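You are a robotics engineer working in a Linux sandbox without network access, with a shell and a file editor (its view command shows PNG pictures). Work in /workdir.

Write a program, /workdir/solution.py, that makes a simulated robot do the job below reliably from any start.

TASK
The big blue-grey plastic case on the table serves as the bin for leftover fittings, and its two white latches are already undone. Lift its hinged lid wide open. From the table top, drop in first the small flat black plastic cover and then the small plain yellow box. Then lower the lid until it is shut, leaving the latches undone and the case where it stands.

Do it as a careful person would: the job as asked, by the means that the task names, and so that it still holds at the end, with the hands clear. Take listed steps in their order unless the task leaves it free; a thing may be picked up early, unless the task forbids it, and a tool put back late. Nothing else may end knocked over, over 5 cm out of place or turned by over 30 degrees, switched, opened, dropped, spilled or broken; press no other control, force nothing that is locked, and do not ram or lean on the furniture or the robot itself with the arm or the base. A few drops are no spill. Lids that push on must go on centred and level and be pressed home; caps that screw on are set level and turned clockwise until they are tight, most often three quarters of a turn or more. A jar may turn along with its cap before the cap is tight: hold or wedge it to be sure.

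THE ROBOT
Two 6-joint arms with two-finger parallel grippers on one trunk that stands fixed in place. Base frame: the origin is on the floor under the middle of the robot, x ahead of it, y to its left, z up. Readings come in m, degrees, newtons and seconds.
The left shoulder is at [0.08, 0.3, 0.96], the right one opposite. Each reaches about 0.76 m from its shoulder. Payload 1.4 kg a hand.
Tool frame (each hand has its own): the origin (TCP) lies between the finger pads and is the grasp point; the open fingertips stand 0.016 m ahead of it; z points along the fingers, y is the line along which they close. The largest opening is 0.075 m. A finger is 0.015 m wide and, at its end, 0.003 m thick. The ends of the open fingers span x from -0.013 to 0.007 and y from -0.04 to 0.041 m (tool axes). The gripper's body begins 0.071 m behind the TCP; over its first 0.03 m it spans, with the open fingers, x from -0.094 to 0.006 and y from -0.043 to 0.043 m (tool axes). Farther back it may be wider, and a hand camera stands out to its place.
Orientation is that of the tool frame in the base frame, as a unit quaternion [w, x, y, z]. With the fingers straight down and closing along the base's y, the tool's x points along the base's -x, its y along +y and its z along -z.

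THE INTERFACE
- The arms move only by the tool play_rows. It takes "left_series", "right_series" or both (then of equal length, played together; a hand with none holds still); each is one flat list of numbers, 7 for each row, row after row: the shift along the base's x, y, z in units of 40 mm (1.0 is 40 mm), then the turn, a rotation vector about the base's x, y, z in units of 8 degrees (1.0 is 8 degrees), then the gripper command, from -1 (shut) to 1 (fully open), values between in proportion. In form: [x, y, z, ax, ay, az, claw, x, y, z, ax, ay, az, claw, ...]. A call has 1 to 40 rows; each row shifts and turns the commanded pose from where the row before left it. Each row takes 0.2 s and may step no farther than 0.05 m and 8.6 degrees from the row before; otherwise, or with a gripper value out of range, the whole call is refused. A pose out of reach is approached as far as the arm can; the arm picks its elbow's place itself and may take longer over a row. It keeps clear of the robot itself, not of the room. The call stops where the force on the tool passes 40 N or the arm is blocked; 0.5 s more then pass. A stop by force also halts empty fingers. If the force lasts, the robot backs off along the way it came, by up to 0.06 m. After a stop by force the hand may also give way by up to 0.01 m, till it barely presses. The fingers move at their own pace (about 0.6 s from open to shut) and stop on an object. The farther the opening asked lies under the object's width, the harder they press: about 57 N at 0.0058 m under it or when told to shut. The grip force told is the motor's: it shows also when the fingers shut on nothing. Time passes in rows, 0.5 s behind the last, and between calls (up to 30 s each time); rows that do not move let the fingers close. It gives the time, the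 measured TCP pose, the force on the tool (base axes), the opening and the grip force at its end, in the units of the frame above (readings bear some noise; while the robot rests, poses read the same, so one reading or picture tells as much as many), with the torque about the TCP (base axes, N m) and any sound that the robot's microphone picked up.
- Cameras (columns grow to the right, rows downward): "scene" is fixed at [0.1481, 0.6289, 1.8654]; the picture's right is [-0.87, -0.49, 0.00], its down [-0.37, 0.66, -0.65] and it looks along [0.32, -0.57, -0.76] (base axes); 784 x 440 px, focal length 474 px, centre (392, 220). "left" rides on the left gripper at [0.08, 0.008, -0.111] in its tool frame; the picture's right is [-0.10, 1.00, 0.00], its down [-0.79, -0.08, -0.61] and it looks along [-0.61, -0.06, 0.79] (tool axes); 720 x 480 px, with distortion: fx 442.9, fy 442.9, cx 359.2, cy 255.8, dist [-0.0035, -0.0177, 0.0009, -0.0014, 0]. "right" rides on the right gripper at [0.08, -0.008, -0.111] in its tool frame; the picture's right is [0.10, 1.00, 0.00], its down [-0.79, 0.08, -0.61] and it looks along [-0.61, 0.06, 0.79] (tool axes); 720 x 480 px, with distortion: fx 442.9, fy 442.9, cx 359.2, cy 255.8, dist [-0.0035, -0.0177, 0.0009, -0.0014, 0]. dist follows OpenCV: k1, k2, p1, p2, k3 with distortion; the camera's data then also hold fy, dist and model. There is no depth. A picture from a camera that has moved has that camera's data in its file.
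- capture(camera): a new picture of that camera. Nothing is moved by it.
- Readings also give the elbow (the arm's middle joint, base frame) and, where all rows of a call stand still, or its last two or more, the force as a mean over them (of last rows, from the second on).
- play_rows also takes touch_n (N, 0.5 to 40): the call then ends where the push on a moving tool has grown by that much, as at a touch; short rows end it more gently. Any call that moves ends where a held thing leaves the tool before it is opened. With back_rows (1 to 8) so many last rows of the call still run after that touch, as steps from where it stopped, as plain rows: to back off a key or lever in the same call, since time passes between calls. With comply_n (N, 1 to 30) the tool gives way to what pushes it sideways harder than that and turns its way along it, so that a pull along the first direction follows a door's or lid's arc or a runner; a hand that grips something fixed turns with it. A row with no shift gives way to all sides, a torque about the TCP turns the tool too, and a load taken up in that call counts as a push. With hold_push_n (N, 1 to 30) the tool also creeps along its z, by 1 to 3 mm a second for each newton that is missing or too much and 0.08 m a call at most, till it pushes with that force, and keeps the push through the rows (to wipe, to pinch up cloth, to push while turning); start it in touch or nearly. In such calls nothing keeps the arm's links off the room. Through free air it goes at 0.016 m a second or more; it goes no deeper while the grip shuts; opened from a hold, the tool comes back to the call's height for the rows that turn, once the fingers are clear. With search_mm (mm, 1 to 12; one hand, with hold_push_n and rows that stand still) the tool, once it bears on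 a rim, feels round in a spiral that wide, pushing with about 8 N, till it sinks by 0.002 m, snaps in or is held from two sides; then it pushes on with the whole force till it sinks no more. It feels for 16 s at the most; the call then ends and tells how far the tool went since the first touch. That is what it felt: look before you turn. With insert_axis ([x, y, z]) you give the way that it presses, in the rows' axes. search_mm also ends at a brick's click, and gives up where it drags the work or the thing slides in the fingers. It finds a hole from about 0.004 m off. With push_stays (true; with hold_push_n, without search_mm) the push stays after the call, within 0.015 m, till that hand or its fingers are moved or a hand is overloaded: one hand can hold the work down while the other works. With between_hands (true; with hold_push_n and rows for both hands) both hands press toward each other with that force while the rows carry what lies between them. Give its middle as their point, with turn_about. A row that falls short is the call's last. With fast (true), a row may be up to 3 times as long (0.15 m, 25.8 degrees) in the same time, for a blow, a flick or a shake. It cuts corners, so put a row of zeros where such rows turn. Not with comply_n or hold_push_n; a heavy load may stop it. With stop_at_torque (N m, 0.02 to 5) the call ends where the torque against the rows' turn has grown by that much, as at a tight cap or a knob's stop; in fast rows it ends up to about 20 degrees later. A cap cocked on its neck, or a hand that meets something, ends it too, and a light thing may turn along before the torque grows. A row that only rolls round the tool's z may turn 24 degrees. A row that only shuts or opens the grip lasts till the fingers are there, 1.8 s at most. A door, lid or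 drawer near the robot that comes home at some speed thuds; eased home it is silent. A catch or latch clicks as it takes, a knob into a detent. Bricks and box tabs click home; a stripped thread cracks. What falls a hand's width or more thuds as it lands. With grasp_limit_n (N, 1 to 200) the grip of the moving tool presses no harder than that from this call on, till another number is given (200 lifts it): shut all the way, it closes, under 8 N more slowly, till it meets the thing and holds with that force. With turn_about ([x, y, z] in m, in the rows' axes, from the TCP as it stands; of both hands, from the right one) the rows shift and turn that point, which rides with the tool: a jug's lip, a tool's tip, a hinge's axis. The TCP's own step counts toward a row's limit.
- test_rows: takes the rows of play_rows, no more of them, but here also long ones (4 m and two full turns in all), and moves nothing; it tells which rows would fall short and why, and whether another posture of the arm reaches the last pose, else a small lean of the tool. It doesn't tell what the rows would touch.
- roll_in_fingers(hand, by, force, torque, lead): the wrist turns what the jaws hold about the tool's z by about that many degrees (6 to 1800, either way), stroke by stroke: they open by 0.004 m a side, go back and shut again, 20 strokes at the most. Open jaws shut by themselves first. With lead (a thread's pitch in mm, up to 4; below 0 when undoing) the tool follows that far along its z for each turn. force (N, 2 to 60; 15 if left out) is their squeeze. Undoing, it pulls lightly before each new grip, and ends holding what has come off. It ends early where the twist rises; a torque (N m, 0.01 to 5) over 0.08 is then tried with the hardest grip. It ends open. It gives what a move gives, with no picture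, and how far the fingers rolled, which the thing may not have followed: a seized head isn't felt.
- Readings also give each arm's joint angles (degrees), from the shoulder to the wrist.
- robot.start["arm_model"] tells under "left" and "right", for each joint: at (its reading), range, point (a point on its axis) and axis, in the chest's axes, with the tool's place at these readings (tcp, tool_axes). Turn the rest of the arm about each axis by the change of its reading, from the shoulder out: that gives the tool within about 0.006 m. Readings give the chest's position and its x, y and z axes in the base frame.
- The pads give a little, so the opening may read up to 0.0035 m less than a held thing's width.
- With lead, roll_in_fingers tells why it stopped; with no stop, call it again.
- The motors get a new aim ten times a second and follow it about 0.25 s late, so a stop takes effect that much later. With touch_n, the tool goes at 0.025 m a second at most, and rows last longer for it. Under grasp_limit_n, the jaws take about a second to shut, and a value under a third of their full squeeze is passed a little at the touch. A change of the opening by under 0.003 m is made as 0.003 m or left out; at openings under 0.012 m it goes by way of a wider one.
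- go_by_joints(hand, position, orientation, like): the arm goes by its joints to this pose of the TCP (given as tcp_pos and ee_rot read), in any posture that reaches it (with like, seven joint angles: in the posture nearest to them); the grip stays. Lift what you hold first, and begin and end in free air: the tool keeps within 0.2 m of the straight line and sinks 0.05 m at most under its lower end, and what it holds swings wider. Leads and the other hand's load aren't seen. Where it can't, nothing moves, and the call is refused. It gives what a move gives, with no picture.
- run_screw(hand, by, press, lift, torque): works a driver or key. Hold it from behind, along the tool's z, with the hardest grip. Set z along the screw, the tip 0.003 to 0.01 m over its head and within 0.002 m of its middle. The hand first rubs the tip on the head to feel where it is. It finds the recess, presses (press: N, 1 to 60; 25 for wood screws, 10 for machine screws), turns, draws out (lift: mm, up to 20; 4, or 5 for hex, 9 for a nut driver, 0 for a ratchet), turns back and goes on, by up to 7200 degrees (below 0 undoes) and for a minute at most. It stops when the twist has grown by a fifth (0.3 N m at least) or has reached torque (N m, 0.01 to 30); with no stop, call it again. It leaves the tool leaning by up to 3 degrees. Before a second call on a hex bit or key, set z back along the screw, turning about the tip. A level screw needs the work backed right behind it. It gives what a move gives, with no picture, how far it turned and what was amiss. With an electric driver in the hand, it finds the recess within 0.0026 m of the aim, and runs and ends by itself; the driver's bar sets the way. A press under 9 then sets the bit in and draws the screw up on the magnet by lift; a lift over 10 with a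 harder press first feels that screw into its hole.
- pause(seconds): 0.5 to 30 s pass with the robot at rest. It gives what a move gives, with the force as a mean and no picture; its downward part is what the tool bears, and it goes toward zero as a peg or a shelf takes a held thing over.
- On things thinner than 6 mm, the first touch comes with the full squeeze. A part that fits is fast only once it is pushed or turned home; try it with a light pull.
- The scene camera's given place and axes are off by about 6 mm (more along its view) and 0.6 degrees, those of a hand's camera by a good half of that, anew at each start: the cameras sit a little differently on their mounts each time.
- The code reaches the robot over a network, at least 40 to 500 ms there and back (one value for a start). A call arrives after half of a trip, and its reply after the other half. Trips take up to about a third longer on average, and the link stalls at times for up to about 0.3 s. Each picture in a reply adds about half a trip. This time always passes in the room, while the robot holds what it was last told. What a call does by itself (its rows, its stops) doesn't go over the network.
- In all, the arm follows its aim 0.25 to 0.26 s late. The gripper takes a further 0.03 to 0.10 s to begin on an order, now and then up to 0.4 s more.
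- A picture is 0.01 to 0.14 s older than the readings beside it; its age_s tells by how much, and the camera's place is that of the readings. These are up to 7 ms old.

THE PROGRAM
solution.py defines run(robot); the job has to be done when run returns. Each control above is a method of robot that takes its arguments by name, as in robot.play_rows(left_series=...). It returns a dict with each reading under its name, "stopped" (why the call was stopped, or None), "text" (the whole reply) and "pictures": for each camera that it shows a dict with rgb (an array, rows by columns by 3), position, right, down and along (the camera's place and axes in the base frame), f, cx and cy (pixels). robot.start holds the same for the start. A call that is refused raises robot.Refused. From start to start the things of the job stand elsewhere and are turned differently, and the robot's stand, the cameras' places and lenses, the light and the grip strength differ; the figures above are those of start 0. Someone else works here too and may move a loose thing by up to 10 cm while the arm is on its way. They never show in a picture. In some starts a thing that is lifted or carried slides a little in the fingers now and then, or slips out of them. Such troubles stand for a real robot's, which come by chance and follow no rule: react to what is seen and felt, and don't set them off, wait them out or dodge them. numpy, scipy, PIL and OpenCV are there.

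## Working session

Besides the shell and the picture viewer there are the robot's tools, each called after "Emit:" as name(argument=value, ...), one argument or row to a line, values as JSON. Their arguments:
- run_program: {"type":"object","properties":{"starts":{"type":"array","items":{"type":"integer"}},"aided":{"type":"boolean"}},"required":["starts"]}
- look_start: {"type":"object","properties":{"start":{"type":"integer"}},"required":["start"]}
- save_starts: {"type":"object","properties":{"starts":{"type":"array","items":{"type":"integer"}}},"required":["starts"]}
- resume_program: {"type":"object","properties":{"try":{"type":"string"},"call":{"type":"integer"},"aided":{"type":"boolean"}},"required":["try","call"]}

Start 0 reads:
clock: 0.0
left_tcp_pos: [0.3055, 0.2979, 0.8869]
left_ee_rot: [0.0, 0.004, 1.0, -0.002]
left_wrist_force: [-0.2, 0.1, -0.5]
left_torque: [0.02, -0.02, 0.03]
left_width: 0.0749
left_finger_force: 0.1
left_joint angles: [0.3, 7.8, 0.0, 118.0, 54.3, 89.8, -0.2]
left_elbow: [0.1161, 0.3, 1.222]
right_tcp_pos: [0.3962, -0.2994, 0.8844]
right_ee_rot: [-0.002, -0.003, 1.0, 0.001]
right_wrist_force: [0.1, -0.3, 0.3]
right_torque: [0.03, 0.05, 0.0]
right_width: 0.0749
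right_finger_force: 0.1
right_joint angles: [0.1, 26.8, 0.0, 93.4, 60.1, 89.9, -0.2]
right_elbow: [0.199, -0.3, 1.1958]
chest position: [-0.0001, 0.0002, 0.96]
chest axes: [[1.0, 0.0, 0.0], [0.0, 1.0, 0.0], [0.0, 0.0, 1.0]]
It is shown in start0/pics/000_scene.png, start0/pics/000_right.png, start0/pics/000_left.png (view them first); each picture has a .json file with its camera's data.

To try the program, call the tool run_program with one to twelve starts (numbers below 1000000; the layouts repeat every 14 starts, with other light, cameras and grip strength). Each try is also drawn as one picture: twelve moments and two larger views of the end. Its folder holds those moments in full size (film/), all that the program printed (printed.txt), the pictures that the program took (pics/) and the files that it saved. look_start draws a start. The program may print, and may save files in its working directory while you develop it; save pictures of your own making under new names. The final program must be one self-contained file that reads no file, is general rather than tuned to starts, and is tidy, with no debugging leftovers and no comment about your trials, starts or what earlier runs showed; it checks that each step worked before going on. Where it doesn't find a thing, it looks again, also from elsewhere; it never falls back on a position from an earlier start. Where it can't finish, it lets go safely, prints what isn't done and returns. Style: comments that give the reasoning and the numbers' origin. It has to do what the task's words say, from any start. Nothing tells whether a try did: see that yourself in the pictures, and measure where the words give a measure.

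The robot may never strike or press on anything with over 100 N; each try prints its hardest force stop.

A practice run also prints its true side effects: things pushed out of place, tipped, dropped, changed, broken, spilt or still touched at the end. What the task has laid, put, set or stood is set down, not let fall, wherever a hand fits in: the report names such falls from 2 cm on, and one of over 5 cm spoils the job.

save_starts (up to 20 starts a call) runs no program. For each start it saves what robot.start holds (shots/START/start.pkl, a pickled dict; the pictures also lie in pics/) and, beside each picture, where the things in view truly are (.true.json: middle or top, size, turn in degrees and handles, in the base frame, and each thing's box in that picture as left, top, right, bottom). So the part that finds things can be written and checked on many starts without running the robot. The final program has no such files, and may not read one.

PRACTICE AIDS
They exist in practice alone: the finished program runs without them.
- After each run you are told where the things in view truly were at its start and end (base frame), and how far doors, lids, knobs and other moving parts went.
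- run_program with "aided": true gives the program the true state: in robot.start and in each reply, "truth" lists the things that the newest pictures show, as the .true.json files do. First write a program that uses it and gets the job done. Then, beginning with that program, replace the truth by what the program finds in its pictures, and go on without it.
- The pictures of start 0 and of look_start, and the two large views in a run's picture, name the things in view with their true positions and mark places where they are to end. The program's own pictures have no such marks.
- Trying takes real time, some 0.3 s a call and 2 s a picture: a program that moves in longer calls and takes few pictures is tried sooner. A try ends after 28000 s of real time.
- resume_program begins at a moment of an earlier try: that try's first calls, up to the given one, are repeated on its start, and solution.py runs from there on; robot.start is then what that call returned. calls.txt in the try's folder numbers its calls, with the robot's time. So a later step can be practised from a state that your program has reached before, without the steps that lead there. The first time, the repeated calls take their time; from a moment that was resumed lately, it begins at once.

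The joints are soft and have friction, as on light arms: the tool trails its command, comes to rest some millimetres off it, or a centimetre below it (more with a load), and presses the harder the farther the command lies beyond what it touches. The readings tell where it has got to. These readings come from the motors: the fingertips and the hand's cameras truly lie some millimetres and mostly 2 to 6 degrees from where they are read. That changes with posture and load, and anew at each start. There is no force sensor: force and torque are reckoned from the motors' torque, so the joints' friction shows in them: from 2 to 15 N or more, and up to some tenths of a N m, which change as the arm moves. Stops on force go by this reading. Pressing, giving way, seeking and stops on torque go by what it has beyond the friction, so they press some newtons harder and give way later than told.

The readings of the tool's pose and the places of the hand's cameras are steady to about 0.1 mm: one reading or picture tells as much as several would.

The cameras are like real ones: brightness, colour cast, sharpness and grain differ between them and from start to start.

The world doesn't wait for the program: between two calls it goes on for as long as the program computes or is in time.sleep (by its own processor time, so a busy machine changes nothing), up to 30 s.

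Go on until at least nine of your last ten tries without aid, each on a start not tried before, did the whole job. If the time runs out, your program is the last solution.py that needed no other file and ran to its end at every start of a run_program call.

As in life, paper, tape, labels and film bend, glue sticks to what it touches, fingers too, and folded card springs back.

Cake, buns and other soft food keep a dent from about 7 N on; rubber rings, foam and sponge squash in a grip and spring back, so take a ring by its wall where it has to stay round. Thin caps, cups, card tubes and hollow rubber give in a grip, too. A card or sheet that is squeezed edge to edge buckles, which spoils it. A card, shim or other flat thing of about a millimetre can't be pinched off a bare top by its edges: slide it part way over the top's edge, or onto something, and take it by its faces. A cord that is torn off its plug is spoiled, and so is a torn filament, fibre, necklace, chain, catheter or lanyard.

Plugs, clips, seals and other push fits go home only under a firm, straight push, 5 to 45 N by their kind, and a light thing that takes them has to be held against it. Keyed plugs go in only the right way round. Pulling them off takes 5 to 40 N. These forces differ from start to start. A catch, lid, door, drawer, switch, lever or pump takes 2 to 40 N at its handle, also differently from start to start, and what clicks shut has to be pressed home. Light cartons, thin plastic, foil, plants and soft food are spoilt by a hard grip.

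```bash
cd /workdir; ls -laR . | head -50; cat start0/pics/*.json; nproc; free -g; python3 -c "import cv2, scipy, numpy; print(cv2.__version__, scipy.__version__, numpy.__version__)"
```

```text
.:
total 16
drwxr-xr-x  4 agent agent 4096 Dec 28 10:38 .
drwxr-xr-x 22 root  root  4096 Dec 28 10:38 ..
drwxr-xr-x  2 agent agent 4096 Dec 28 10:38 pics
drwxr-xr-x  3 agent agent 4096 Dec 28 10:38 start0

./pics:
total 8
drwxr-xr-x 2 agent agent 4096 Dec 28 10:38 .
drwxr-xr-x 4 agent agent 4096 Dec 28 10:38 ..

./start0:
total 12
drwxr-xr-x 3 agent agent 4096 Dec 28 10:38 .
drwxr-xr-x 4 agent agent 4096 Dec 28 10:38 ..
drwxr-xr-x 2 agent agent 4096 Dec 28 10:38 pics

./start0/pics:
total 1516
drwxr-xr-x 2 agent agent   4096 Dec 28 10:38 .
drwxr-xr-x 3 agent agent   4096 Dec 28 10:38 ..
-rw-r--r-- 1 agent agent    279 Jan  1  1970 000_left.json
-rw-r--r-- 1 agent agent 429031 Jan  1  1970 000_left.png
-rw-r--r-- 1 agent agent    278 Jan  1  1970 000_right.json
-rw-r--r-- 1 agent agent 453421 Jan  1  1970 000_right.png
-rw-r--r-- 1 agent agent    199 Jan  1  1970 000_scene.json
-rw-r--r-- 1 agent agent 644937 Jan  1  1970 000_scene.png
{"position": [0.2245, 0.3069, 0.9981], "right": [0.1062, 0.9943, -0.0045], "down": [0.7867, -0.0813, 0.612], "along": [0.6081, -0.0685, -0.7909], "f": 442.9, "cx": 359.2, "cy": 255.8, "fy": 442.9, "dist": [-0.0035, -0.0177, 0.0009, -0.0014, 0], "model": "radial", "age_s": 0.026}{"position": [0.316, -0.3082, 0.9957], "right": [-0.1034, 0.9947, 0.0022], "down": [0.7888, 0.0806, 0.6094], "along": [0.6059, 0.0648, -0.7929], "f": 442.9, "cx": 359.2, "cy": 255.8, "fy": 442.9, "dist": [-0.0035, -0.0177, 0.0009, -0.0014, 0], "model": "radial", "age_s": 0.029}{"position": [0.1481, 0.6289, 1.8654], "right": [-0.8704, -0.4924, 0.0], "down": [-0.3722, 0.6579,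 -0.6547], "along": [0.3224, -0.5699, -0.7559], "f": 473.8, "cx": 392.0, "cy": 220.0, "age_s": 0.075}2
               total        used        free      shared  buff/cache   available
Mem:               3           0           3           0           0           3
Swap:              0           0           0
4.12.0 1.16.1 2.3.5
```

View /workdir/start0/pics/000_scene.png

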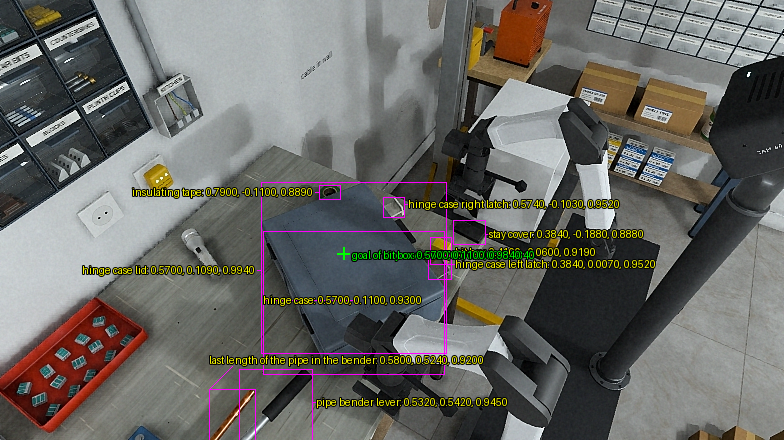

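View /workdir/start0/pics/000_right.png

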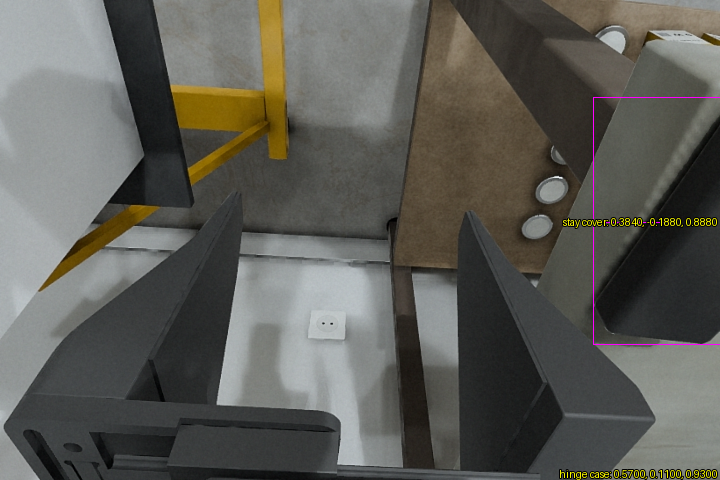

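View /workdir/start0/pics/000_left.png

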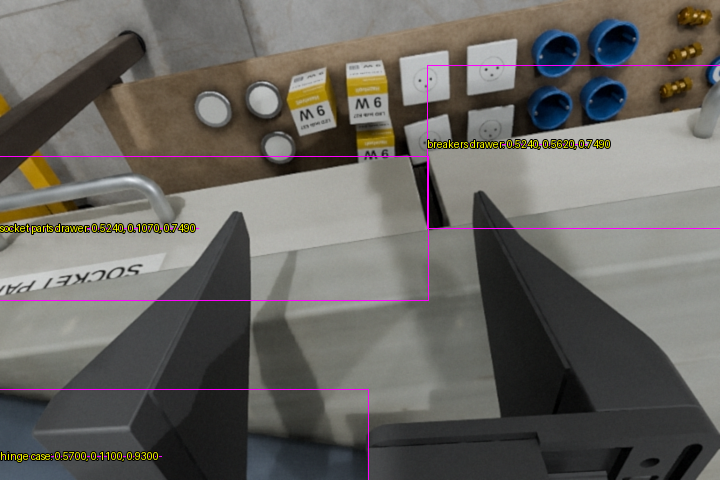

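Emit:
save_starts(
  starts=[0,1,2,3,4,5,6,7,8,9,10,11,12,13,14,15,16,17,18,19],
)

```text
shots/0: start.pkl, pics/000_scene.true.json, pics/000_right.true.json, pics/000_left.true.json
shots/1: start.pkl, pics/000_scene.true.json, pics/000_right.true.json, pics/000_left.true.json
shots/2: start.pkl, pics/000_scene.true.json, pics/000_right.true.json, pics/000_left.true.json
shots/3: start.pkl, pics/000_scene.true.json, pics/000_right.true.json, pics/000_left.true.json
shots/4: start.pkl, pics/000_scene.true.json, pics/000_right.true.json, pics/000_left.true.json
shots/5: start.pkl, pics/000_scene.true.json, pics/000_right.true.json, pics/000_left.true.json
shots/6: start.pkl, pics/000_scene.true.json, pics/000_right.true.json, pics/000_left.true.json
shots/7: start.pkl, pics/000_scene.true.json, pics/000_right.true.json, pics/000_left.true.json
shots/8: start.pkl, pics/000_scene.true.json, pics/000_right.true.json, pics/000_left.true.json
shots/9: start.pkl, pics/000_scene.true.json, pics/000_right.true.json, pics/000_left.true.json
shots/10: start.pkl, pics/000_scene.true.json, pics/000_right.true.json, pics/000_left.true.json
shots/11: start.pkl, pics/000_scene.true.json, pics/000_right.true.json, pics/000_left.true.json
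shots/12: start.pkl, pics/000_scene.true.json, pics/000_right.true.json, pics/000_left.true.json
shots/13: start.pkl, pics/000_scene.true.json, pics/000_right.true.json, pics/000_left.true.json
shots/14: start.pkl, pics/000_scene.true.json, pics/000_right.true.json, pics/000_left.true.json
shots/15: start.pkl, pics/000_scene.true.json, pics/000_right.true.json, pics/000_left.true.json
shots/16: start.pkl, pics/000_scene.true.json, pics/000_right.true.json, pics/000_left.true.json
shots/17: start.pkl, pics/000_scene.true.json, pics/000_right.true.json, pics/000_left.true.json
shots/18: start.pkl, pics/000_scene.true.json, pics/000_right.true.json, pics/000_left.true.json
shots/19: start.pkl, pics/000_scene.true.json, pics/000_right.true.json, pics/000_left.true.json
```

```bash
cd /workdir; ls shots/0/pics; cat shots/0/pics/000_scene.true.json; python3 -c "
import pickle
d=pickle.load(open('shots/0/start.pkl','rb'))
for k,v in d.items():
    if k!='pictures': print(k,':',v)
for k,v in d['pictures'].items():
    print(k,{a:(b if a!='rgb' else b.shape) for a,b in v.items()})
"
```

```text
000_left.json
000_left.png
000_left.true.json
000_right.json
000_right.png
000_right.true.json
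000_scene.json
000_scene.png
000_scene.true.json
{"time_s": 0.0, "things": [{"name": "hinge case lid", "centre": [0.57, 0.109, 0.994], "handles": [[0.492, -0.025, 0.993]], "moves": "turns", "axis": [-0.87, 0.5, 0.0], "pivot": [0.644, 0.238, 0.981], "now": -0.0, "shut_open": [0.0, 100.0], "box": [261, 182, 446, 353]}, {"name": "stay cover", "centre": [0.384, -0.188, 0.888], "size": [0.08, 0.04, 0.016], "yaw": 175.0, "tilt": 0, "foot_top_z": [0.88, 0.896], "box": [453, 220, 485, 244]}, {"name": "hinge case", "centre": [0.57, 0.11, 0.93], "size": [0.39, 0.29, 0.1], "yaw": -30.0, "tilt": 0, "foot_top_z": [0.88, 0.98], "box": [263, 231, 444, 374]}, {"name": "bit box", "centre": [0.41, -0.06, 0.919], "size": [0.042, 0.03, 0.078], "yaw": -180.0, "tilt": 0, "foot_top_z": [0.88, 0.958], "box": [430, 237, 451, 264]}, {"name": "hinge case right latch", "centre": [0.574, -0.103, 0.952], "handles": [[0.565, -0.118, 0.945]], "moves": "turns", "axis": [0.87, -0.5, 0.0], "pivot": [0.594, -0.069, 0.954], "now": 80.0, "shut_open": [0.0, 80.0], "box": [383, 197, 404, 217]}, {"name": "hinge case left latch", "centre": [0.384, 0.007, 0.952], "handles": [[0.375, -0.008, 0.945]], "moves": "turns", "axis": [0.87, -0.5, 0.0], "pivot": [0.403, 0.041, 0.954], "now": 80.0, "shut_open": [0.0, 80.0], "box": [428, 255, 451, 279]}, {"name": "socket parts drawer", "centre": [0.524, 0.107, 0.749], "handles": [[0.338, 0.107, 0.752]], "moves": "slides", "axis": [-1.0, 0.0, 0.0], "now": 0.0, "shut_open": [0.0, 0.372]}, {"name": "pipe bender lever", "centre": [0.532, 0.542, 0.945], "handles": [[0.505, 0.425, 0.945]], "moves": "turns", "axis": [0.0, 0.0, 1.0], "pivot": [0.64, 0.69, 0.94], "now": 0.0, "shut_open": [0.0, 100.0], "box": [239, 369, 312, 440]}, {"name": "last length of the pipe in the bender", "centre":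 [0.58, 0.524, 0.92], "moves": "turns", "axis": [0.0, 0.0, 1.0], "pivot": [0.58, 0.596, 0.92], "now": 0.0, "shut_open": [0.0, 30.0], "box": [209, 389, 255, 440]}, {"name": "breakers drawer", "centre": [0.524, 0.562, 0.749], "handles": [[0.338, 0.562, 0.752]], "moves": "slides", "axis": [-1.0, 0.0, 0.0], "now": 0.0, "shut_open": [0.0, 0.372]}, {"name": "insulating tape", "centre": [0.79, -0.11, 0.889], "size": [0.062, 0.062, 0.019], "yaw": -90.0, "tilt": 0, "foot_top_z": [0.88, 0.899], "box": [319, 185, 340, 199]}]}stopped : None
text : clock: 0.0
left_tcp_pos: [0.3055, 0.2979, 0.8869]
left_ee_rot: [0.0, 0.004, 1.0, -0.002]
left_wrist_force: [-0.2, 0.1, -0.5]
left_torque: [0.02, -0.02, 0.03]
left_width: 0.0749
left_finger_force: 0.1
left_joint angles: [0.3, 7.8, 0.0, 118.0, 54.3, 89.8, -0.2]
left_elbow: [0.1161, 0.3, 1.222]
right_tcp_pos: [0.3962, -0.2994, 0.8844]
right_ee_rot: [-0.002, -0.003, 1.0, 0.001]
right_wrist_force: [0.1, -0.3, 0.3]
right_torque: [0.03, 0.05, 0.0]
right_width: 0.0749
right_finger_force: 0.1
right_joint angles: [0.1, 26.8, 0.0, 93.4, 60.1, 89.9, -0.2]
right_elbow: [0.199, -0.3, 1.1958]
chest position: [-0.0001, 0.0002, 0.96]
chest axes: [[1.0, 0.0, 0.0], [0.0, 1.0, 0.0], [0.0, 0.0, 1.0]]
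clock : 0.0
left_tcp_pos : [0.3055, 0.2979, 0.8869]
left_ee_rot : [0.0, 0.004, 1.0, -0.002]
left_wrist_force : [-0.2, 0.1, -0.5]
left_torque : [0.02, -0.02, 0.03]
left_width : 0.0749
left_finger_force : 0.1
left_joint angles : [0.3, 7.8, 0.0, 118.0, 54.3, 89.8, -0.2]
left_elbow : [0.1161, 0.3, 1.222]
right_tcp_pos : [0.3962, -0.2994, 0.8844]
right_ee_rot : [-0.002, -0.003, 1.0, 0.001]
right_wrist_force : [0.1, -0.3, 0.3]
right_torque : [0.03, 0.05, 0.0]
right_width : 0.0749
right_finger_force : 0.1
right_joint angles : [0.1, 26.8, 0.0, 93.4, 60.1, 89.9, -0.2]
right_elbow : [0.199, -0.3, 1.1958]
chest position : [-0.0001, 0.0002, 0.96]
chest axes : [[1.0, 0.0, 0.0], [0.0, 1.0, 0.0], [0.0, 0.0, 1.0]]
arm_model : {'left': {'at': [0.32, 7.76, 0.0, 117.98, 54.3, 89.75, -0.18], 'range': [[-148.0, 173.0], [-88.0, 118.0], [0.0, 0.0], [2.0, 175.0], [-88.0, 88.0], [2.0, 178.0], [-118.0, 118.0]], 'point': [[0.06, 0.3, -0.0409], [0.08, 0.2999, 0.0], [0.08, 0.2999, 0.0], [0.1156, 0.2997, 0.2616], [0.3495, 0.2983, 0.1672], [0.389, 0.2981, 0.0932], [0.3495, 0.2982, 0.0579]], 'axis': [[0.0, 0.0, -1.0], [0.0057, 1.0, 0.0], [0.0, 0.0, 0.0], [0.0057, 1.0, 0.0], [0.0057, 1.0, 0.0], [1.0, -0.0057, -0.0006], [0.0006, 0.0043, 1.0]], 'slides': [False, False, False, False, False, False, False], 'tcp': [0.3054, 0.298, -0.0731], 'tool_axes': [[-1.0, 0.0088, 0.0006], [0.0088, 1.0, -0.0043], [-0.0006, -0.0043, -1.0]]}, 'right': {'at': [0.11, 26.8, 0.0, 93.35, 60.07, 89.89, -0.22], 'range': [[-148.0, 173.0], [-88.0, 118.0], [0.0, 0.0], [2.0, 175.0], [-88.0, 88.0], [2.0, 178.0], [-118.0, 118.0]], 'point': [[0.06, -0.3, -0.0409], [0.08, -0.2999, 0.0], [0.08, -0.2999, 0.0], [0.199, -0.2997, 0.2356], [0.441, -0.2993, 0.1645], [0.4802, -0.2992, 0.0903], [0.4406, -0.2992, 0.0552]], 'axis': [[0.0, 0.0, 1.0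], [-0.0019, 1.0, 0.0], [0.0, 0.0, 0.0], [-0.0019, 1.0, 0.0], [-0.0019, 1.0, 0.0], [-1.0, -0.0019, 0.0038], [-0.0038, 0.002, -1.0]], 'slides': [False, False, False, False, False, False, False], 'tcp': [0.3961, -0.2992, -0.0757], 'tool_axes': [[-1.0, -0.0057, 0.0038], [-0.0057, 1.0, 0.002], [-0.0038, 0.002, -1.0]]}}
scene {'position': array([0.1481, 0.6289, 1.8654]), 'right': array([-0.8704, -0.4924,  0.    ]), 'down': array([-0.3722,  0.6579, -0.6547]), 'along': array([ 0.3224, -0.5699, -0.7559]), 'f': 473.8, 'cx': 392.0, 'cy': 220.0, 'age_s': 0.075, 'rgb': (440, 784, 3)}
right {'position': array([ 0.316 , -0.3082,  0.9957]), 'right': array([-0.1034,  0.9947,  0.0022]), 'down': array([0.7888, 0.0806, 0.6094]), 'along': array([ 0.6059,  0.0648, -0.7929]), 'f': 442.9, 'cx': 359.2, 'cy': 255.8, 'fy': 442.9, 'dist': array([-0.0035, -0.0177,  0.0009, -0.0014,  0.    ]), 'model': 'radial', 'age_s': 0.029, 'rgb': (480, 720, 3)}
left {'position': array([0.2245, 0.3069, 0.9981]), 'right': array([ 0.1062,  0.9943, -0.0045]), 'down': array([ 0.7867, -0.0813,  0.612 ]), 'along': array([ 0.6081, -0.0685, -0.7909]), 'f': 442.9, 'cx': 359.2, 'cy': 255.8, 'fy': 442.9, 'dist': array([-0.0035, -0.0177,  0.0009, -0.0014,  0.    ]), 'model': 'radial', 'age_s': 0.026, 'rgb': (480, 720, 3)}
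```

```bash
cd /workdir; mkdir -p dev; cat > dev/mont.py <<'E'
import cv2,numpy as np,sys
def mont(ims,cols):
    h,w=ims[0].shape[:2]
    while len(ims)%cols: ims.append(np.zeros_like(ims[0]))
    return np.vstack([np.hstack(ims[i:i+cols]) for i in range(0,len(ims),cols)])
if __name__=='__main__':
    for n,rng in enumerate([range(0,6),range(6,12),range(12,18)]):
        ims=[]
        for s in rng:
            im=cv2.imread(f'shots/{s}/pics/000_scene.png'); cv2.putText(im,str(s),(10,30),0,1,(0,0,255),2); ims.append(im)
        cv2.imwrite(f'dev/m{n}.png',mont(ims,2))
E
python3 dev/mont.py
```

```text
(no output)
```

View /workdir/dev/m0.png

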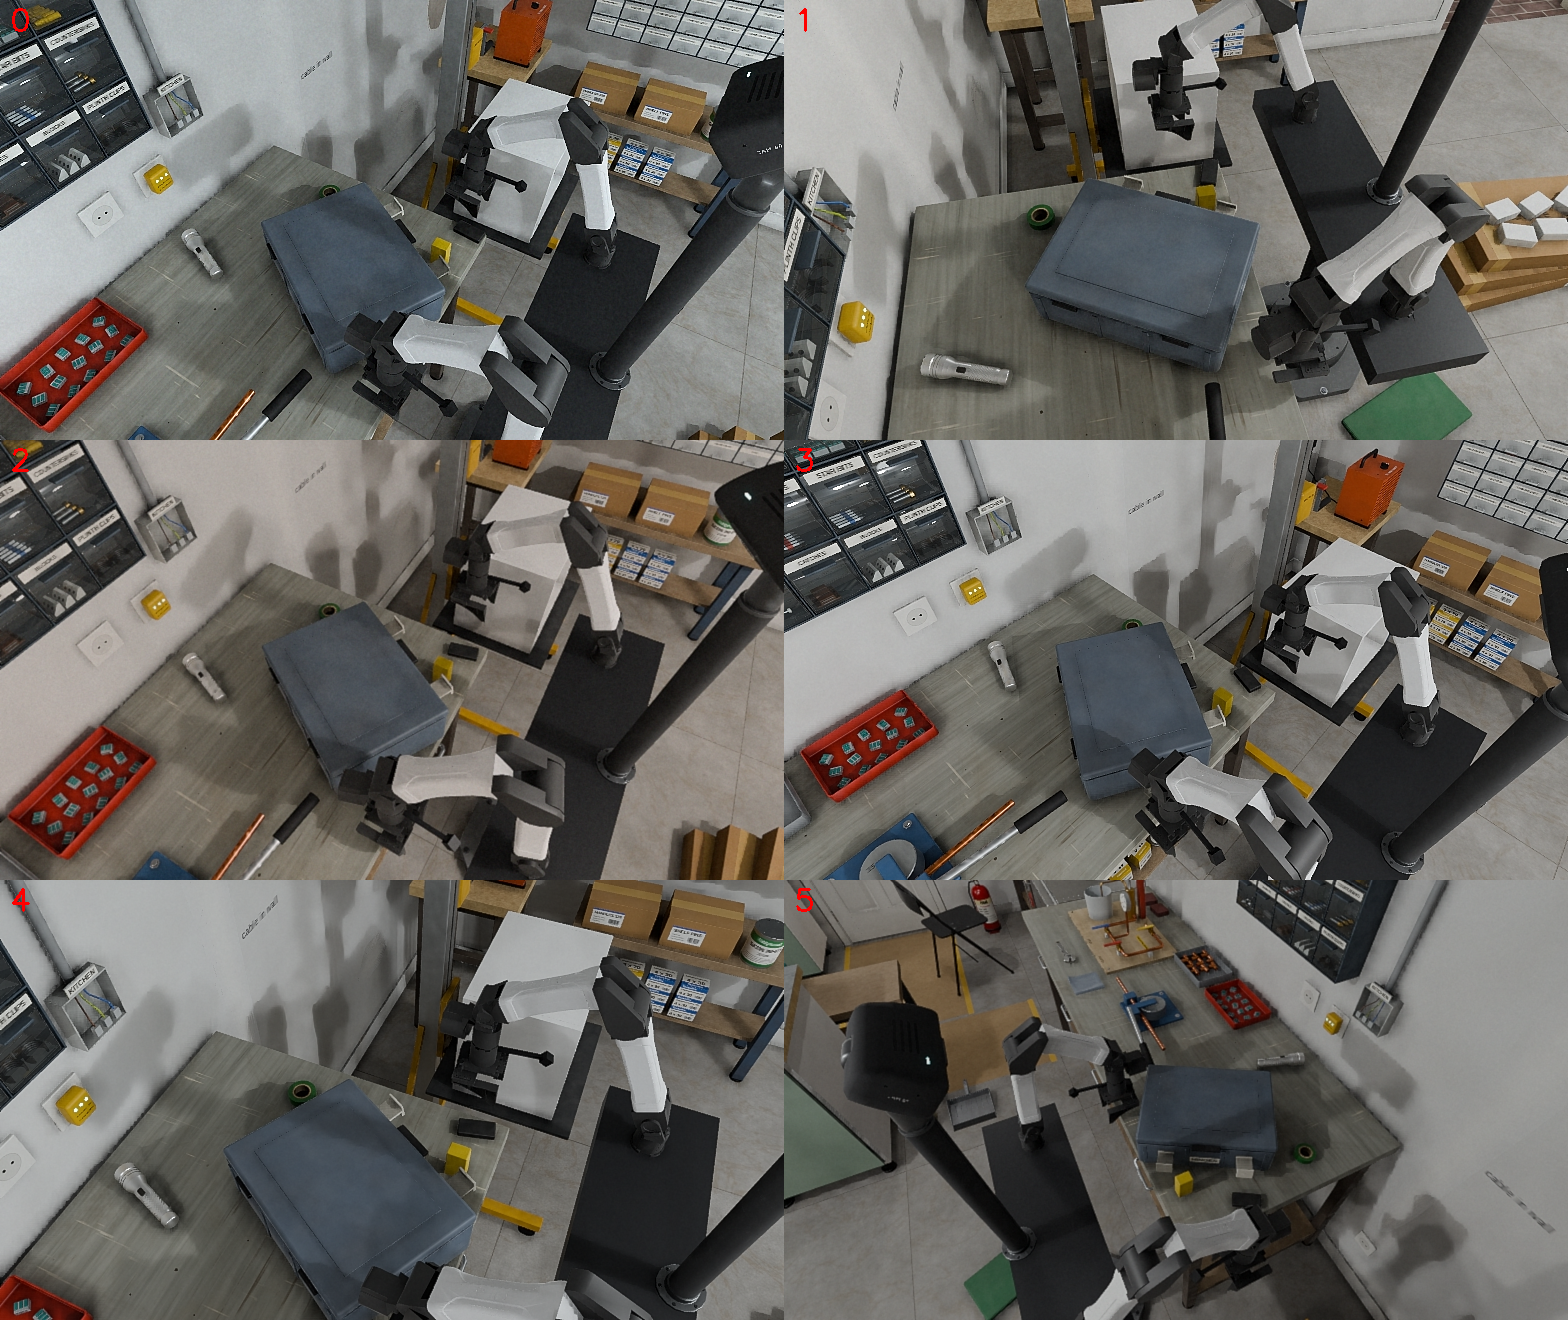

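View /workdir/dev/m1.png

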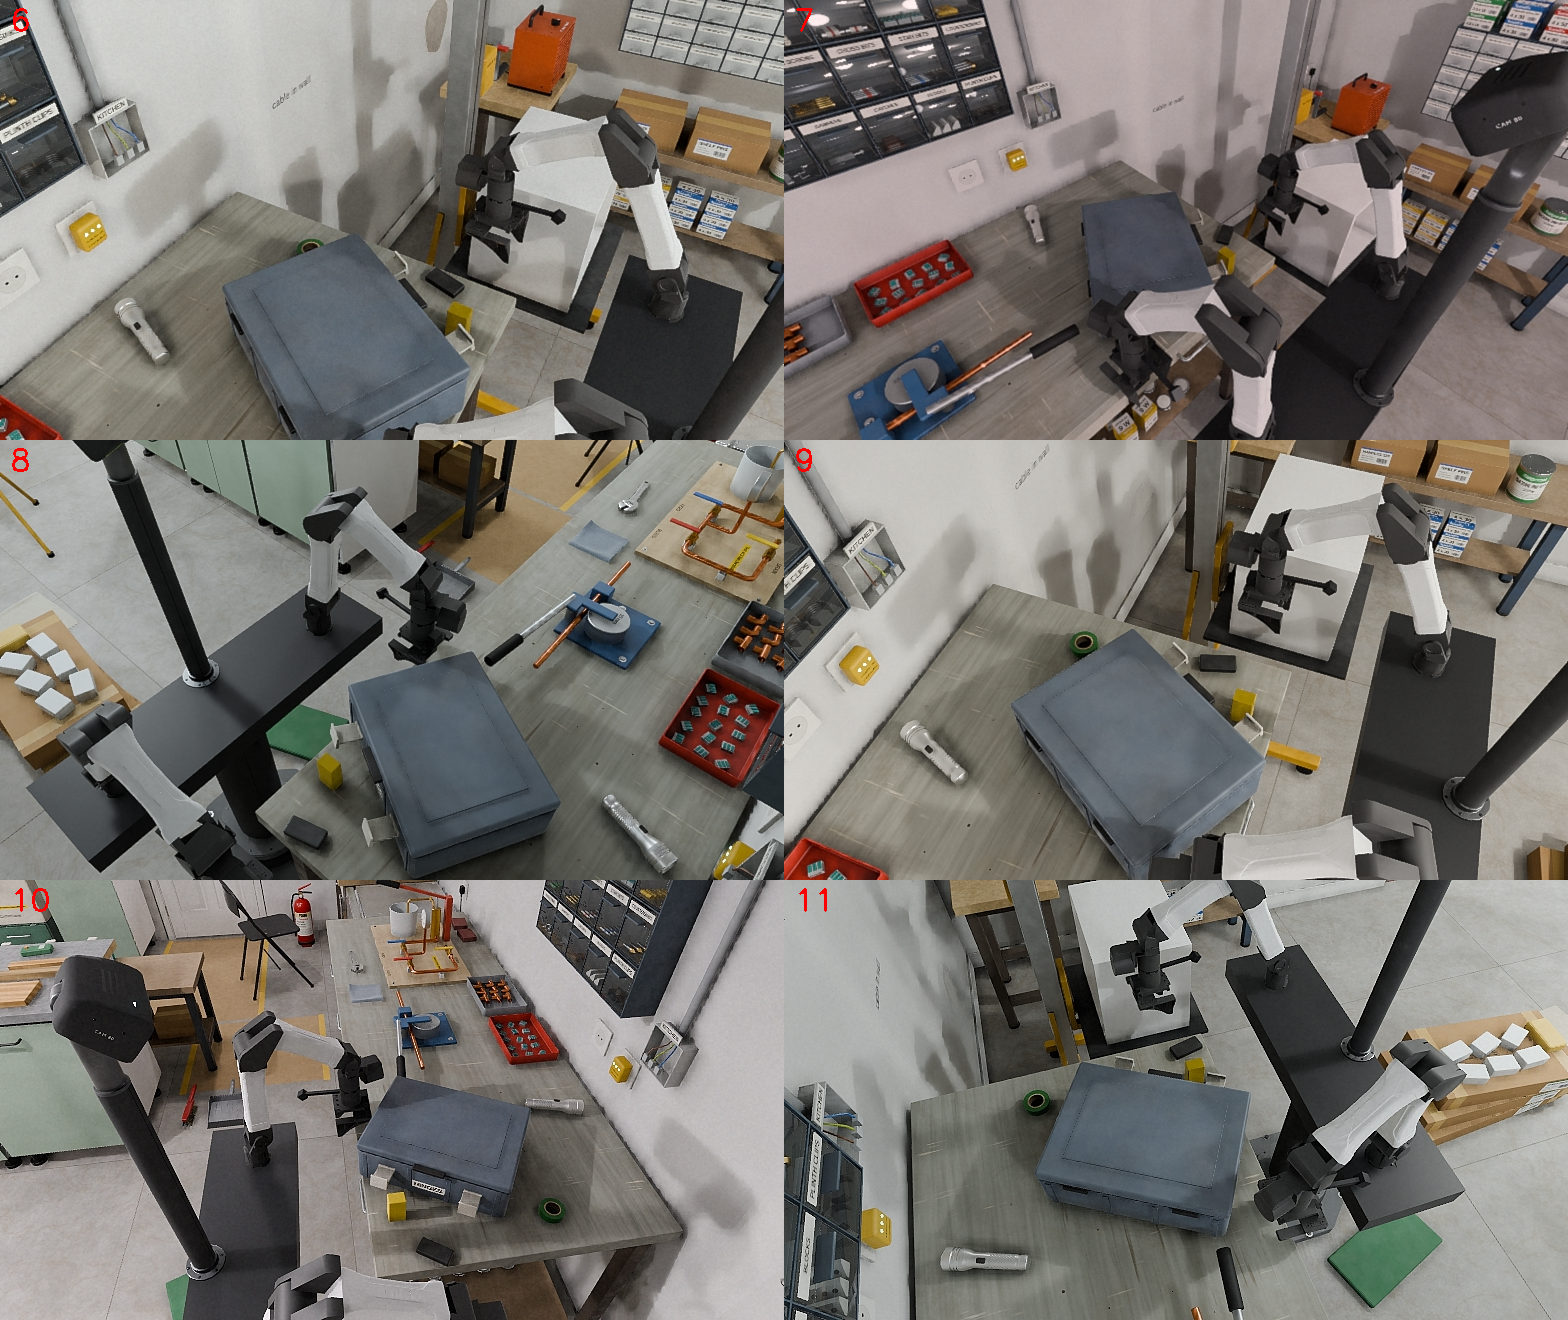

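View /workdir/dev/m2.png

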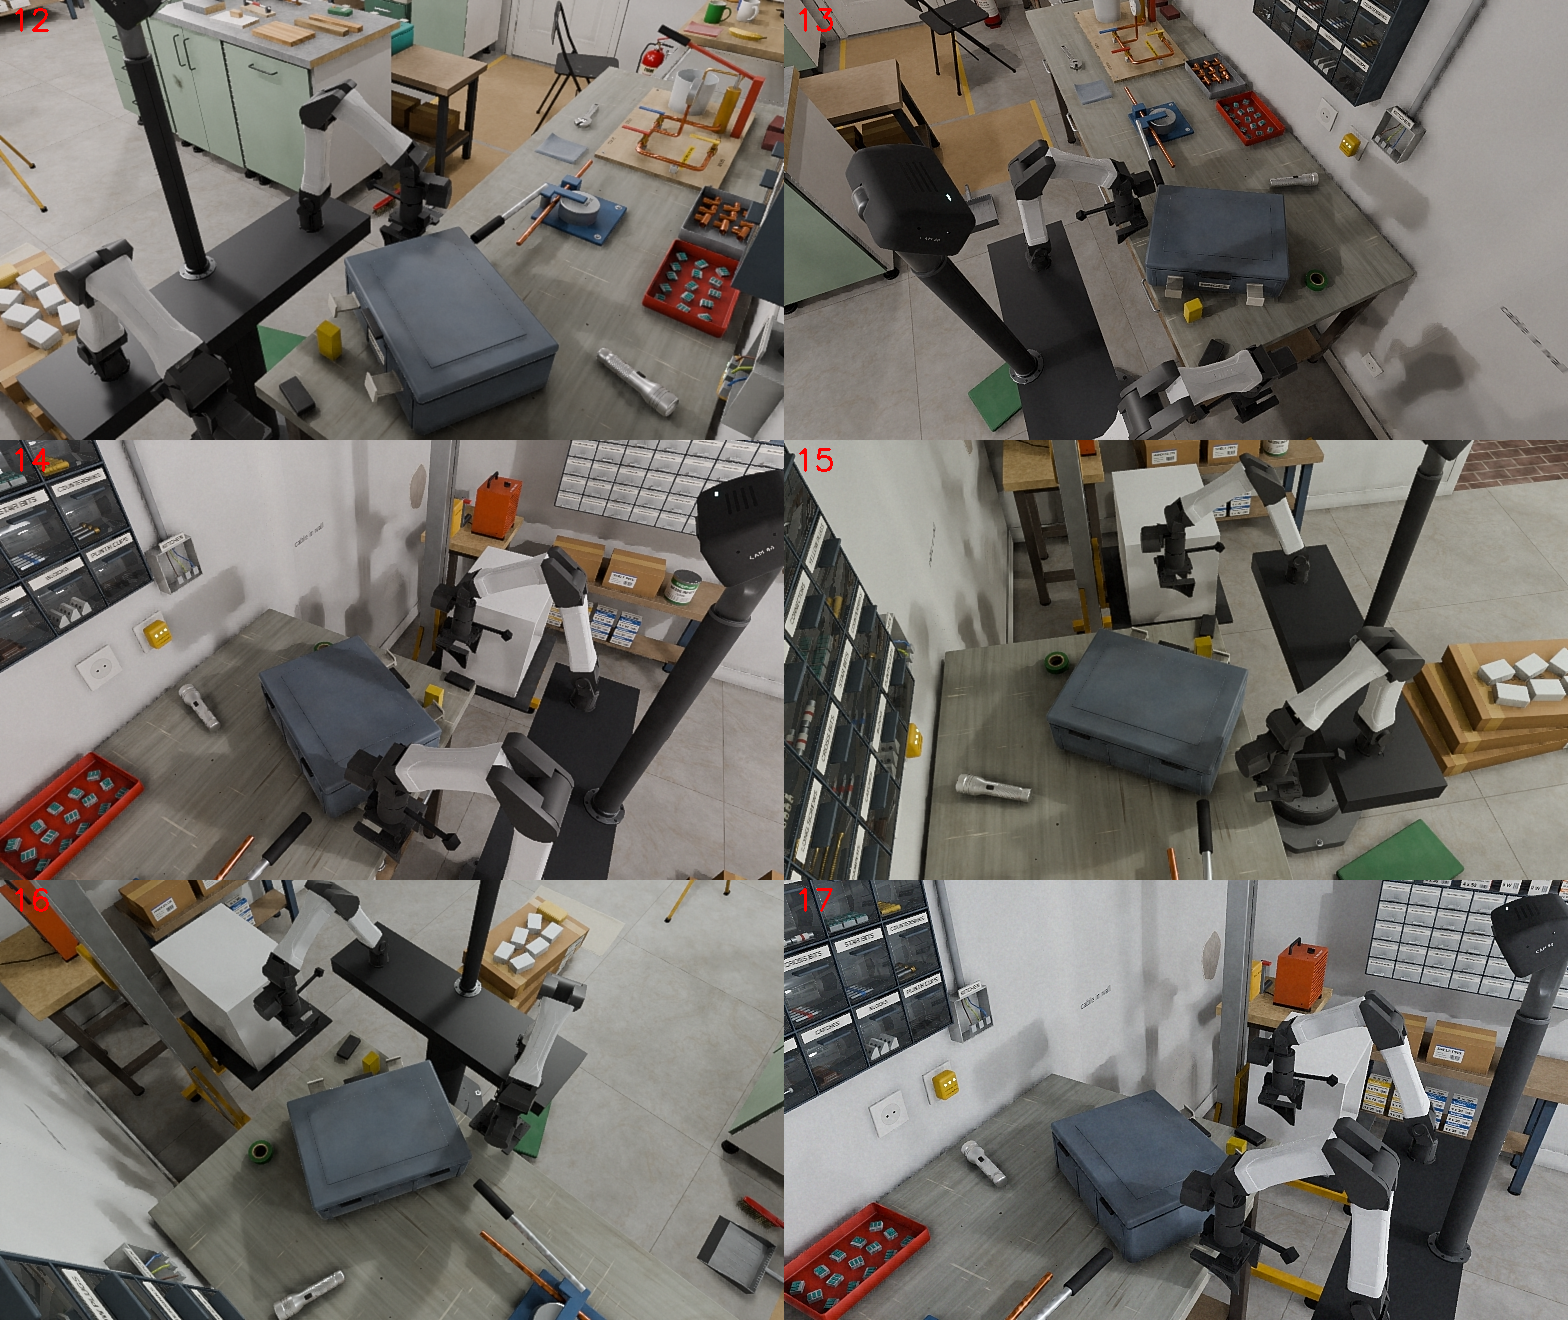

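```bash
cd /workdir; cat > dev/tab.py <<'E'
import json,pickle,numpy as np,glob,sys
def truth(s):
    T={}
    for c in ['left','right','scene']:
        for t in json.load(open(f'shots/{s}/pics/000_{c}.true.json'))['things']: T[t['name']]=t
    return T
if __name__=='__main__':
  for s in range(20):
    T=truth(s); d=pickle.load(open(f'shots/{s}/start.pkl','rb'))
    g=lambda n,k: T.get(n,{}).get(k)
    print(s,'case',g('hinge case','centre'),g('hinge case','yaw'),g('hinge case','size'),'h',g('hinge case lid','handles'),'cov',g('stay cover','centre'),g('stay cover','yaw'),'box',g('bit box','centre'),g('bit box','yaw'),g('bit box','size'))
    print('    L',d['left_tcp_pos'],'R',d['right_tcp_pos'],'chest',d['chest position'],'cam',d['pictures']['scene']['position'],d['pictures']['scene']['f'], 'drawer',g('socket parts drawer','centre'),g('socket parts drawer','axis'), 'tape',g('insulating tape','centre'))
E
python3 dev/tab.py
python3 - <<'E'
import cv2,numpy as np
import sys; sys.path.insert(0,'/workdir/dev')
from mont import mont
ims=[]
for s,(x,y) in [(10,(340,180)),(8,(260,200)),(12,(260,230)),(13,(340,170))]:
    im=cv2.imread(f'/workdir/shots/{s}/pics/000_scene.png')[y:y+210,x:x+220]
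    ims.append(cv2.resize(im,None,fx=3.5,fy=3.5,interpolation=cv2.INTER_CUBIC))
cv2.imwrite('/workdir/dev/z.png',mont(ims,2))
E
```

```text
0 case [0.57, 0.11, 0.93] -30.0 [0.39, 0.29, 0.1] h [[0.492, -0.025, 0.993]] cov [0.384, -0.188, 0.888] 175.0 box [0.41, -0.06, 0.919] -180.0 [0.042, 0.03, 0.078]
    L [0.3055, 0.2979, 0.8869] R [0.3962, -0.2994, 0.8844] chest [-0.0001, 0.0002, 0.96] cam [0.1481 0.6289 1.8654] 473.8 drawer [0.524, 0.107, 0.749] [-1.0, 0.0, 0.0] tape [0.79, -0.11, 0.889]
1 case [0.57, 0.16, 0.93] -30.0 [0.39, 0.29, 0.1] h [[0.492, 0.025, 0.993]] cov [0.373, -0.121, 0.888] 72.0 box [0.41, -0.01, 0.919] -180.0 [0.042, 0.03, 0.078]
    L [0.2921, 0.3777, 0.8844] R [0.3963, -0.2996, 0.884] chest [0.0001, -0.0001, 0.9599] cam [0.6241 0.7309 1.8776] 532.0 drawer [0.524, 0.157, 0.749] [-1.0, 0.0, 0.0] tape None
2 case [0.57, 0.16, 0.93] -30.0 [0.39, 0.29, 0.1] h [[0.492, 0.025, 0.993]] cov [0.396, -0.116, 0.888] 12.0 box [0.41, -0.01, 0.919] -180.0 [0.042, 0.03, 0.078]
    L [0.2934, 0.3781, 0.8852] R [0.3976, -0.2964, 0.8844] chest [-0.0001, 0.0001, 0.96] cam [0.1767 0.6484 1.8971] 470.5 drawer [0.524, 0.157, 0.749] [-1.0, 0.0, 0.0] tape None
3 case [0.62, 0.16, 0.93] -30.0 [0.39, 0.29, 0.1] h [[0.542, 0.025, 0.993]] cov [0.471, -0.137, 0.888] 161.0 box [0.46, -0.01, 0.919] -180.0 [0.042, 0.03, 0.078]
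    L [0.3064, 0.2977, 0.8857] R [0.3977, -0.2967, 0.8842] chest [-0.0001, 0.0001, 0.9598] cam [0.0804 0.5712 1.8705] 460.6 drawer [0.574, 0.157, 0.749] [-1.0, 0.0, 0.0] tape None
4 case [0.57, 0.11, 0.93] -30.0 [0.39, 0.29, 0.1] h [[0.492, -0.025, 0.993]] cov [0.404, -0.172, 0.888] -165.0 box [0.41, -0.06, 0.919] -180.0 [0.042, 0.03, 0.078]
    L [0.3071, 0.2982, 0.8846] R [0.397, -0.3002, 0.8842] chest [0.0001, 0.0002, 0.9599] cam [0.2702 0.5833 1.9381] 604.4 drawer [0.524, 0.107, 0.749] [-1.0, 0.0, 0.0] tape [0.79, -0.11, 0.889]
5 case [0.57, 0.11, 0.93] -30.0 [0.39, 0.29, 0.1] h [[0.492, -0.025, 0.993]] cov [0.553, -0.163, 0.888] -30.0 box [0.41, -0.06, 0.919] -180.0 [0.042, 0.03, 0.078]
    L [0.3069, 0.298, 0.8855] R [0.3987, -0.3001, 0.8844] chest [0.0001, 0.0001, 0.9599] cam [ 0.165  -0.517   1.9219] 403.6 drawer [0.524, 0.107, 0.749] [-1.0, 0.0, 0.0] tape [0.79, -0.11, 0.889]
6 case [0.57, 0.16, 0.93] -30.0 [0.39, 0.29, 0.1] h [[0.492, 0.025, 0.993]] cov [0.488, -0.119, 0.888] -14.0 box [0.41, -0.01, 0.919] -180.0 [0.042, 0.03, 0.078]
    L [0.2928, 0.3769, 0.885] R [0.3988, -0.2973, 0.8845] chest [-0.0001, 0.0002, 0.9601] cam [0.174  0.7094 1.8274] 604.4 drawer [0.524, 0.157, 0.749] [-1.0, 0.0, 0.0] tape None
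7 case [0.57, 0.16, 0.93] -30.0 [0.39, 0.29, 0.1] h [[0.492, 0.025, 0.993]] cov [0.503, -0.121, 0.888] 116.0 box [0.41, -0.01, 0.919] -180.0 [0.042, 0.03, 0.078]
    L [0.2926, 0.3776, 0.8844] R [0.3935, -0.2999, 0.8842] chest [0.0, 0.0001, 0.9601] cam [-0.0461  0.6368  1.7458] 403.4 drawer [0.524, 0.157, 0.749] [-1.0, 0.0, 0.0] tape None
8 case [0.57, 0.16, 0.93] -30.0 [0.39, 0.29, 0.1] h [[0.492, 0.025, 0.993]] cov [0.453, -0.125, 0.888] 15.0 box [0.41, -0.01, 0.919] -180.0 [0.042, 0.03, 0.078]
    L [0.2927, 0.3782, 0.885] R [0.3978, -0.298, 0.8845] chest [-0.0001, -0.0001, 0.96] cam [ 0.8905 -0.378   1.972 ] 585.2 drawer [0.524, 0.157, 0.749] [-1.0, 0.0, 0.0] tape None
9 case [0.57, 0.16, 0.93] -30.0 [0.39, 0.29, 0.1] h [[0.492, 0.025, 0.993]] cov [0.496, -0.117, 0.888] -162.0 box [0.41, -0.01, 0.919] -180.0 [0.042, 0.03, 0.078]
    L [0.2947, 0.3785, 0.8864] R [0.398, -0.2987, 0.8844] chest [-0.0, 0.0001, 0.9601] cam [0.3122 0.6339 1.946 ] 604.4 drawer [0.524, 0.157, 0.749] [-1.0, 0.0, 0.0] tape None
10 case [0.57, 0.21, 0.93] -30.0 [0.39, 0.29, 0.1] h [[0.492, 0.075, 0.993]] cov [0.481, -0.072, 0.888] 144.0 box [0.41, 0.04, 0.919] -180.0 [0.042, 0.03, 0.078]
    L [0.2923, 0.3781, 0.8853] R [0.3982, -0.299, 0.8844] chest [0.0001, -0.0, 0.96] cam [ 0.2938 -0.61    1.8855] 478.1 drawer [0.524, 0.207, 0.749] [-1.0, 0.0, 0.0] tape None
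11 case [0.57, 0.16, 0.93] -30.0 [0.39, 0.29, 0.1] h [[0.492, 0.025, 0.993]] cov [0.396, -0.117, 0.888] 13.0 box [0.41, -0.01, 0.919] -180.0 [0.042, 0.03, 0.078]
    L [0.2923, 0.3778, 0.8849] R [0.3969, -0.2998, 0.8839] chest [0.0, 0.0, 0.96] cam [0.672  0.687  1.9013] 507.7 drawer [0.524, 0.157, 0.749] [-1.0, 0.0, 0.0] tape None
12 case [0.57, 0.16, 0.93] -30.0 [0.39, 0.29, 0.1] h [[0.492, 0.025, 0.993]] cov [0.432, -0.131, 0.888] -17.0 box [0.41, -0.01, 0.919] -180.0 [0.042, 0.03, 0.078]
    L [0.2931, 0.3784, 0.8845] R [0.3965, -0.2999, 0.8841] chest [0.0001, 0.0, 0.96] cam [ 0.9577 -0.5335  1.8188] 558.1 drawer [0.524, 0.157, 0.749] [-1.0, 0.0, 0.0] tape None
13 case [0.57, 0.11, 0.93] -30.0 [0.39, 0.29, 0.1] h [[0.492, -0.025, 0.993]] cov [0.407, -0.181, 0.888] -144.0 box [0.41, -0.06, 0.919] -180.0 [0.042, 0.03, 0.078]
    L [0.3067, 0.2982, 0.8848] R [0.3964, -0.2993, 0.8844] chest [0.0002, 0.0001, 0.96] cam [ 0.1695 -0.447   1.9708] 412.8 drawer [0.524, 0.107, 0.749] [-1.0, 0.0, 0.0] tape [0.79, -0.11, 0.889]
14 case [0.57, 0.11, 0.93] -30.0 [0.39, 0.29, 0.1] h [[0.492, -0.025, 0.993]] cov [0.384, -0.188, 0.888] 175.0 box [0.41, -0.06, 0.919] -180.0 [0.042, 0.03, 0.078]
    L [0.3055, 0.298, 0.887] R [0.3963, -0.2991, 0.8843] chest [0.0001, 0.0001, 0.96] cam [0.139  0.6903 1.7978] 448.2 drawer [0.524, 0.107, 0.749] [-1.0, 0.0, 0.0] tape [0.79, -0.11, 0.889]
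15 case [0.57, 0.16, 0.93] -30.0 [0.39, 0.29, 0.1] h [[0.492, 0.025, 0.993]] cov [0.373, -0.121, 0.888] 72.0 box [0.41, -0.01, 0.919] -180.0 [0.042, 0.03, 0.078]
    L [0.2923, 0.3777, 0.8843] R [0.3962, -0.2995, 0.8843] chest [-0.0, -0.0001, 0.9601] cam [0.6492 0.9887 2.1148] 604.4 drawer [0.524, 0.157, 0.749] [-1.0, 0.0, 0.0] tape None
16 case [0.57, 0.16, 0.93] -30.0 [0.39, 0.29, 0.1] h [[0.492, 0.025, 0.993]] cov [0.396, -0.116, 0.888] 12.0 box [0.41, -0.01, 0.919] -180.0 [0.042, 0.03, 0.078]
    L [0.2933, 0.3781, 0.8852] R [0.3977, -0.2965, 0.8843] chest [0.0, -0.0, 0.96] cam [0.8515 0.4664 1.9917] 440.4 drawer [0.524, 0.157, 0.749] [-1.0, 0.0, 0.0] tape None
17 case [0.62, 0.16, 0.93] -30.0 [0.39, 0.29, 0.1] h [[0.542, 0.025, 0.993]] cov [0.471, -0.137, 0.888] 161.0 box [0.46, -0.01, 0.919] -180.0 [0.042, 0.03, 0.078]
    L [0.3066, 0.2978, 0.8859] R [0.3976, -0.2968, 0.8844] chest [-0.0001, 0.0001, 0.96] cam [0.0516 1.0839 1.8448] 604.4 drawer [0.574, 0.157, 0.749] [-1.0, 0.0, 0.0] tape None
18 case [0.57, 0.11, 0.93] -30.0 [0.39, 0.29, 0.1] h [[0.492, -0.025, 0.993]] cov [0.404, -0.172, 0.888] -165.0 box [0.41, -0.06, 0.919] -180.0 [0.042, 0.03, 0.078]
    L [0.3072, 0.2981, 0.8849] R [0.3971, -0.3003, 0.8843] chest [0.0001, 0.0001, 0.9597] cam [ 0.2581 -0.5125  1.9624] 412.3 drawer [0.524, 0.107, 0.749] [-1.0, 0.0, 0.0] tape [0.79, -0.11, 0.889]
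19 case [0.57, 0.11, 0.93] -30.0 [0.39, 0.29, 0.1] h [[0.492, -0.025, 0.993]] cov [0.553, -0.163, 0.888] -30.0 box [0.41, -0.06, 0.919] -180.0 [0.042, 0.03, 0.078]
    L [0.3067, 0.2979, 0.8854] R [0.3988, -0.3, 0.8844] chest [-0.0, 0.0001, 0.96] cam [0.1879 0.8145 2.1858] 604.4 drawer [0.524, 0.107, 0.749] [-1.0, 0.0, 0.0] tape [0.79, -0.11, 0.889]
```

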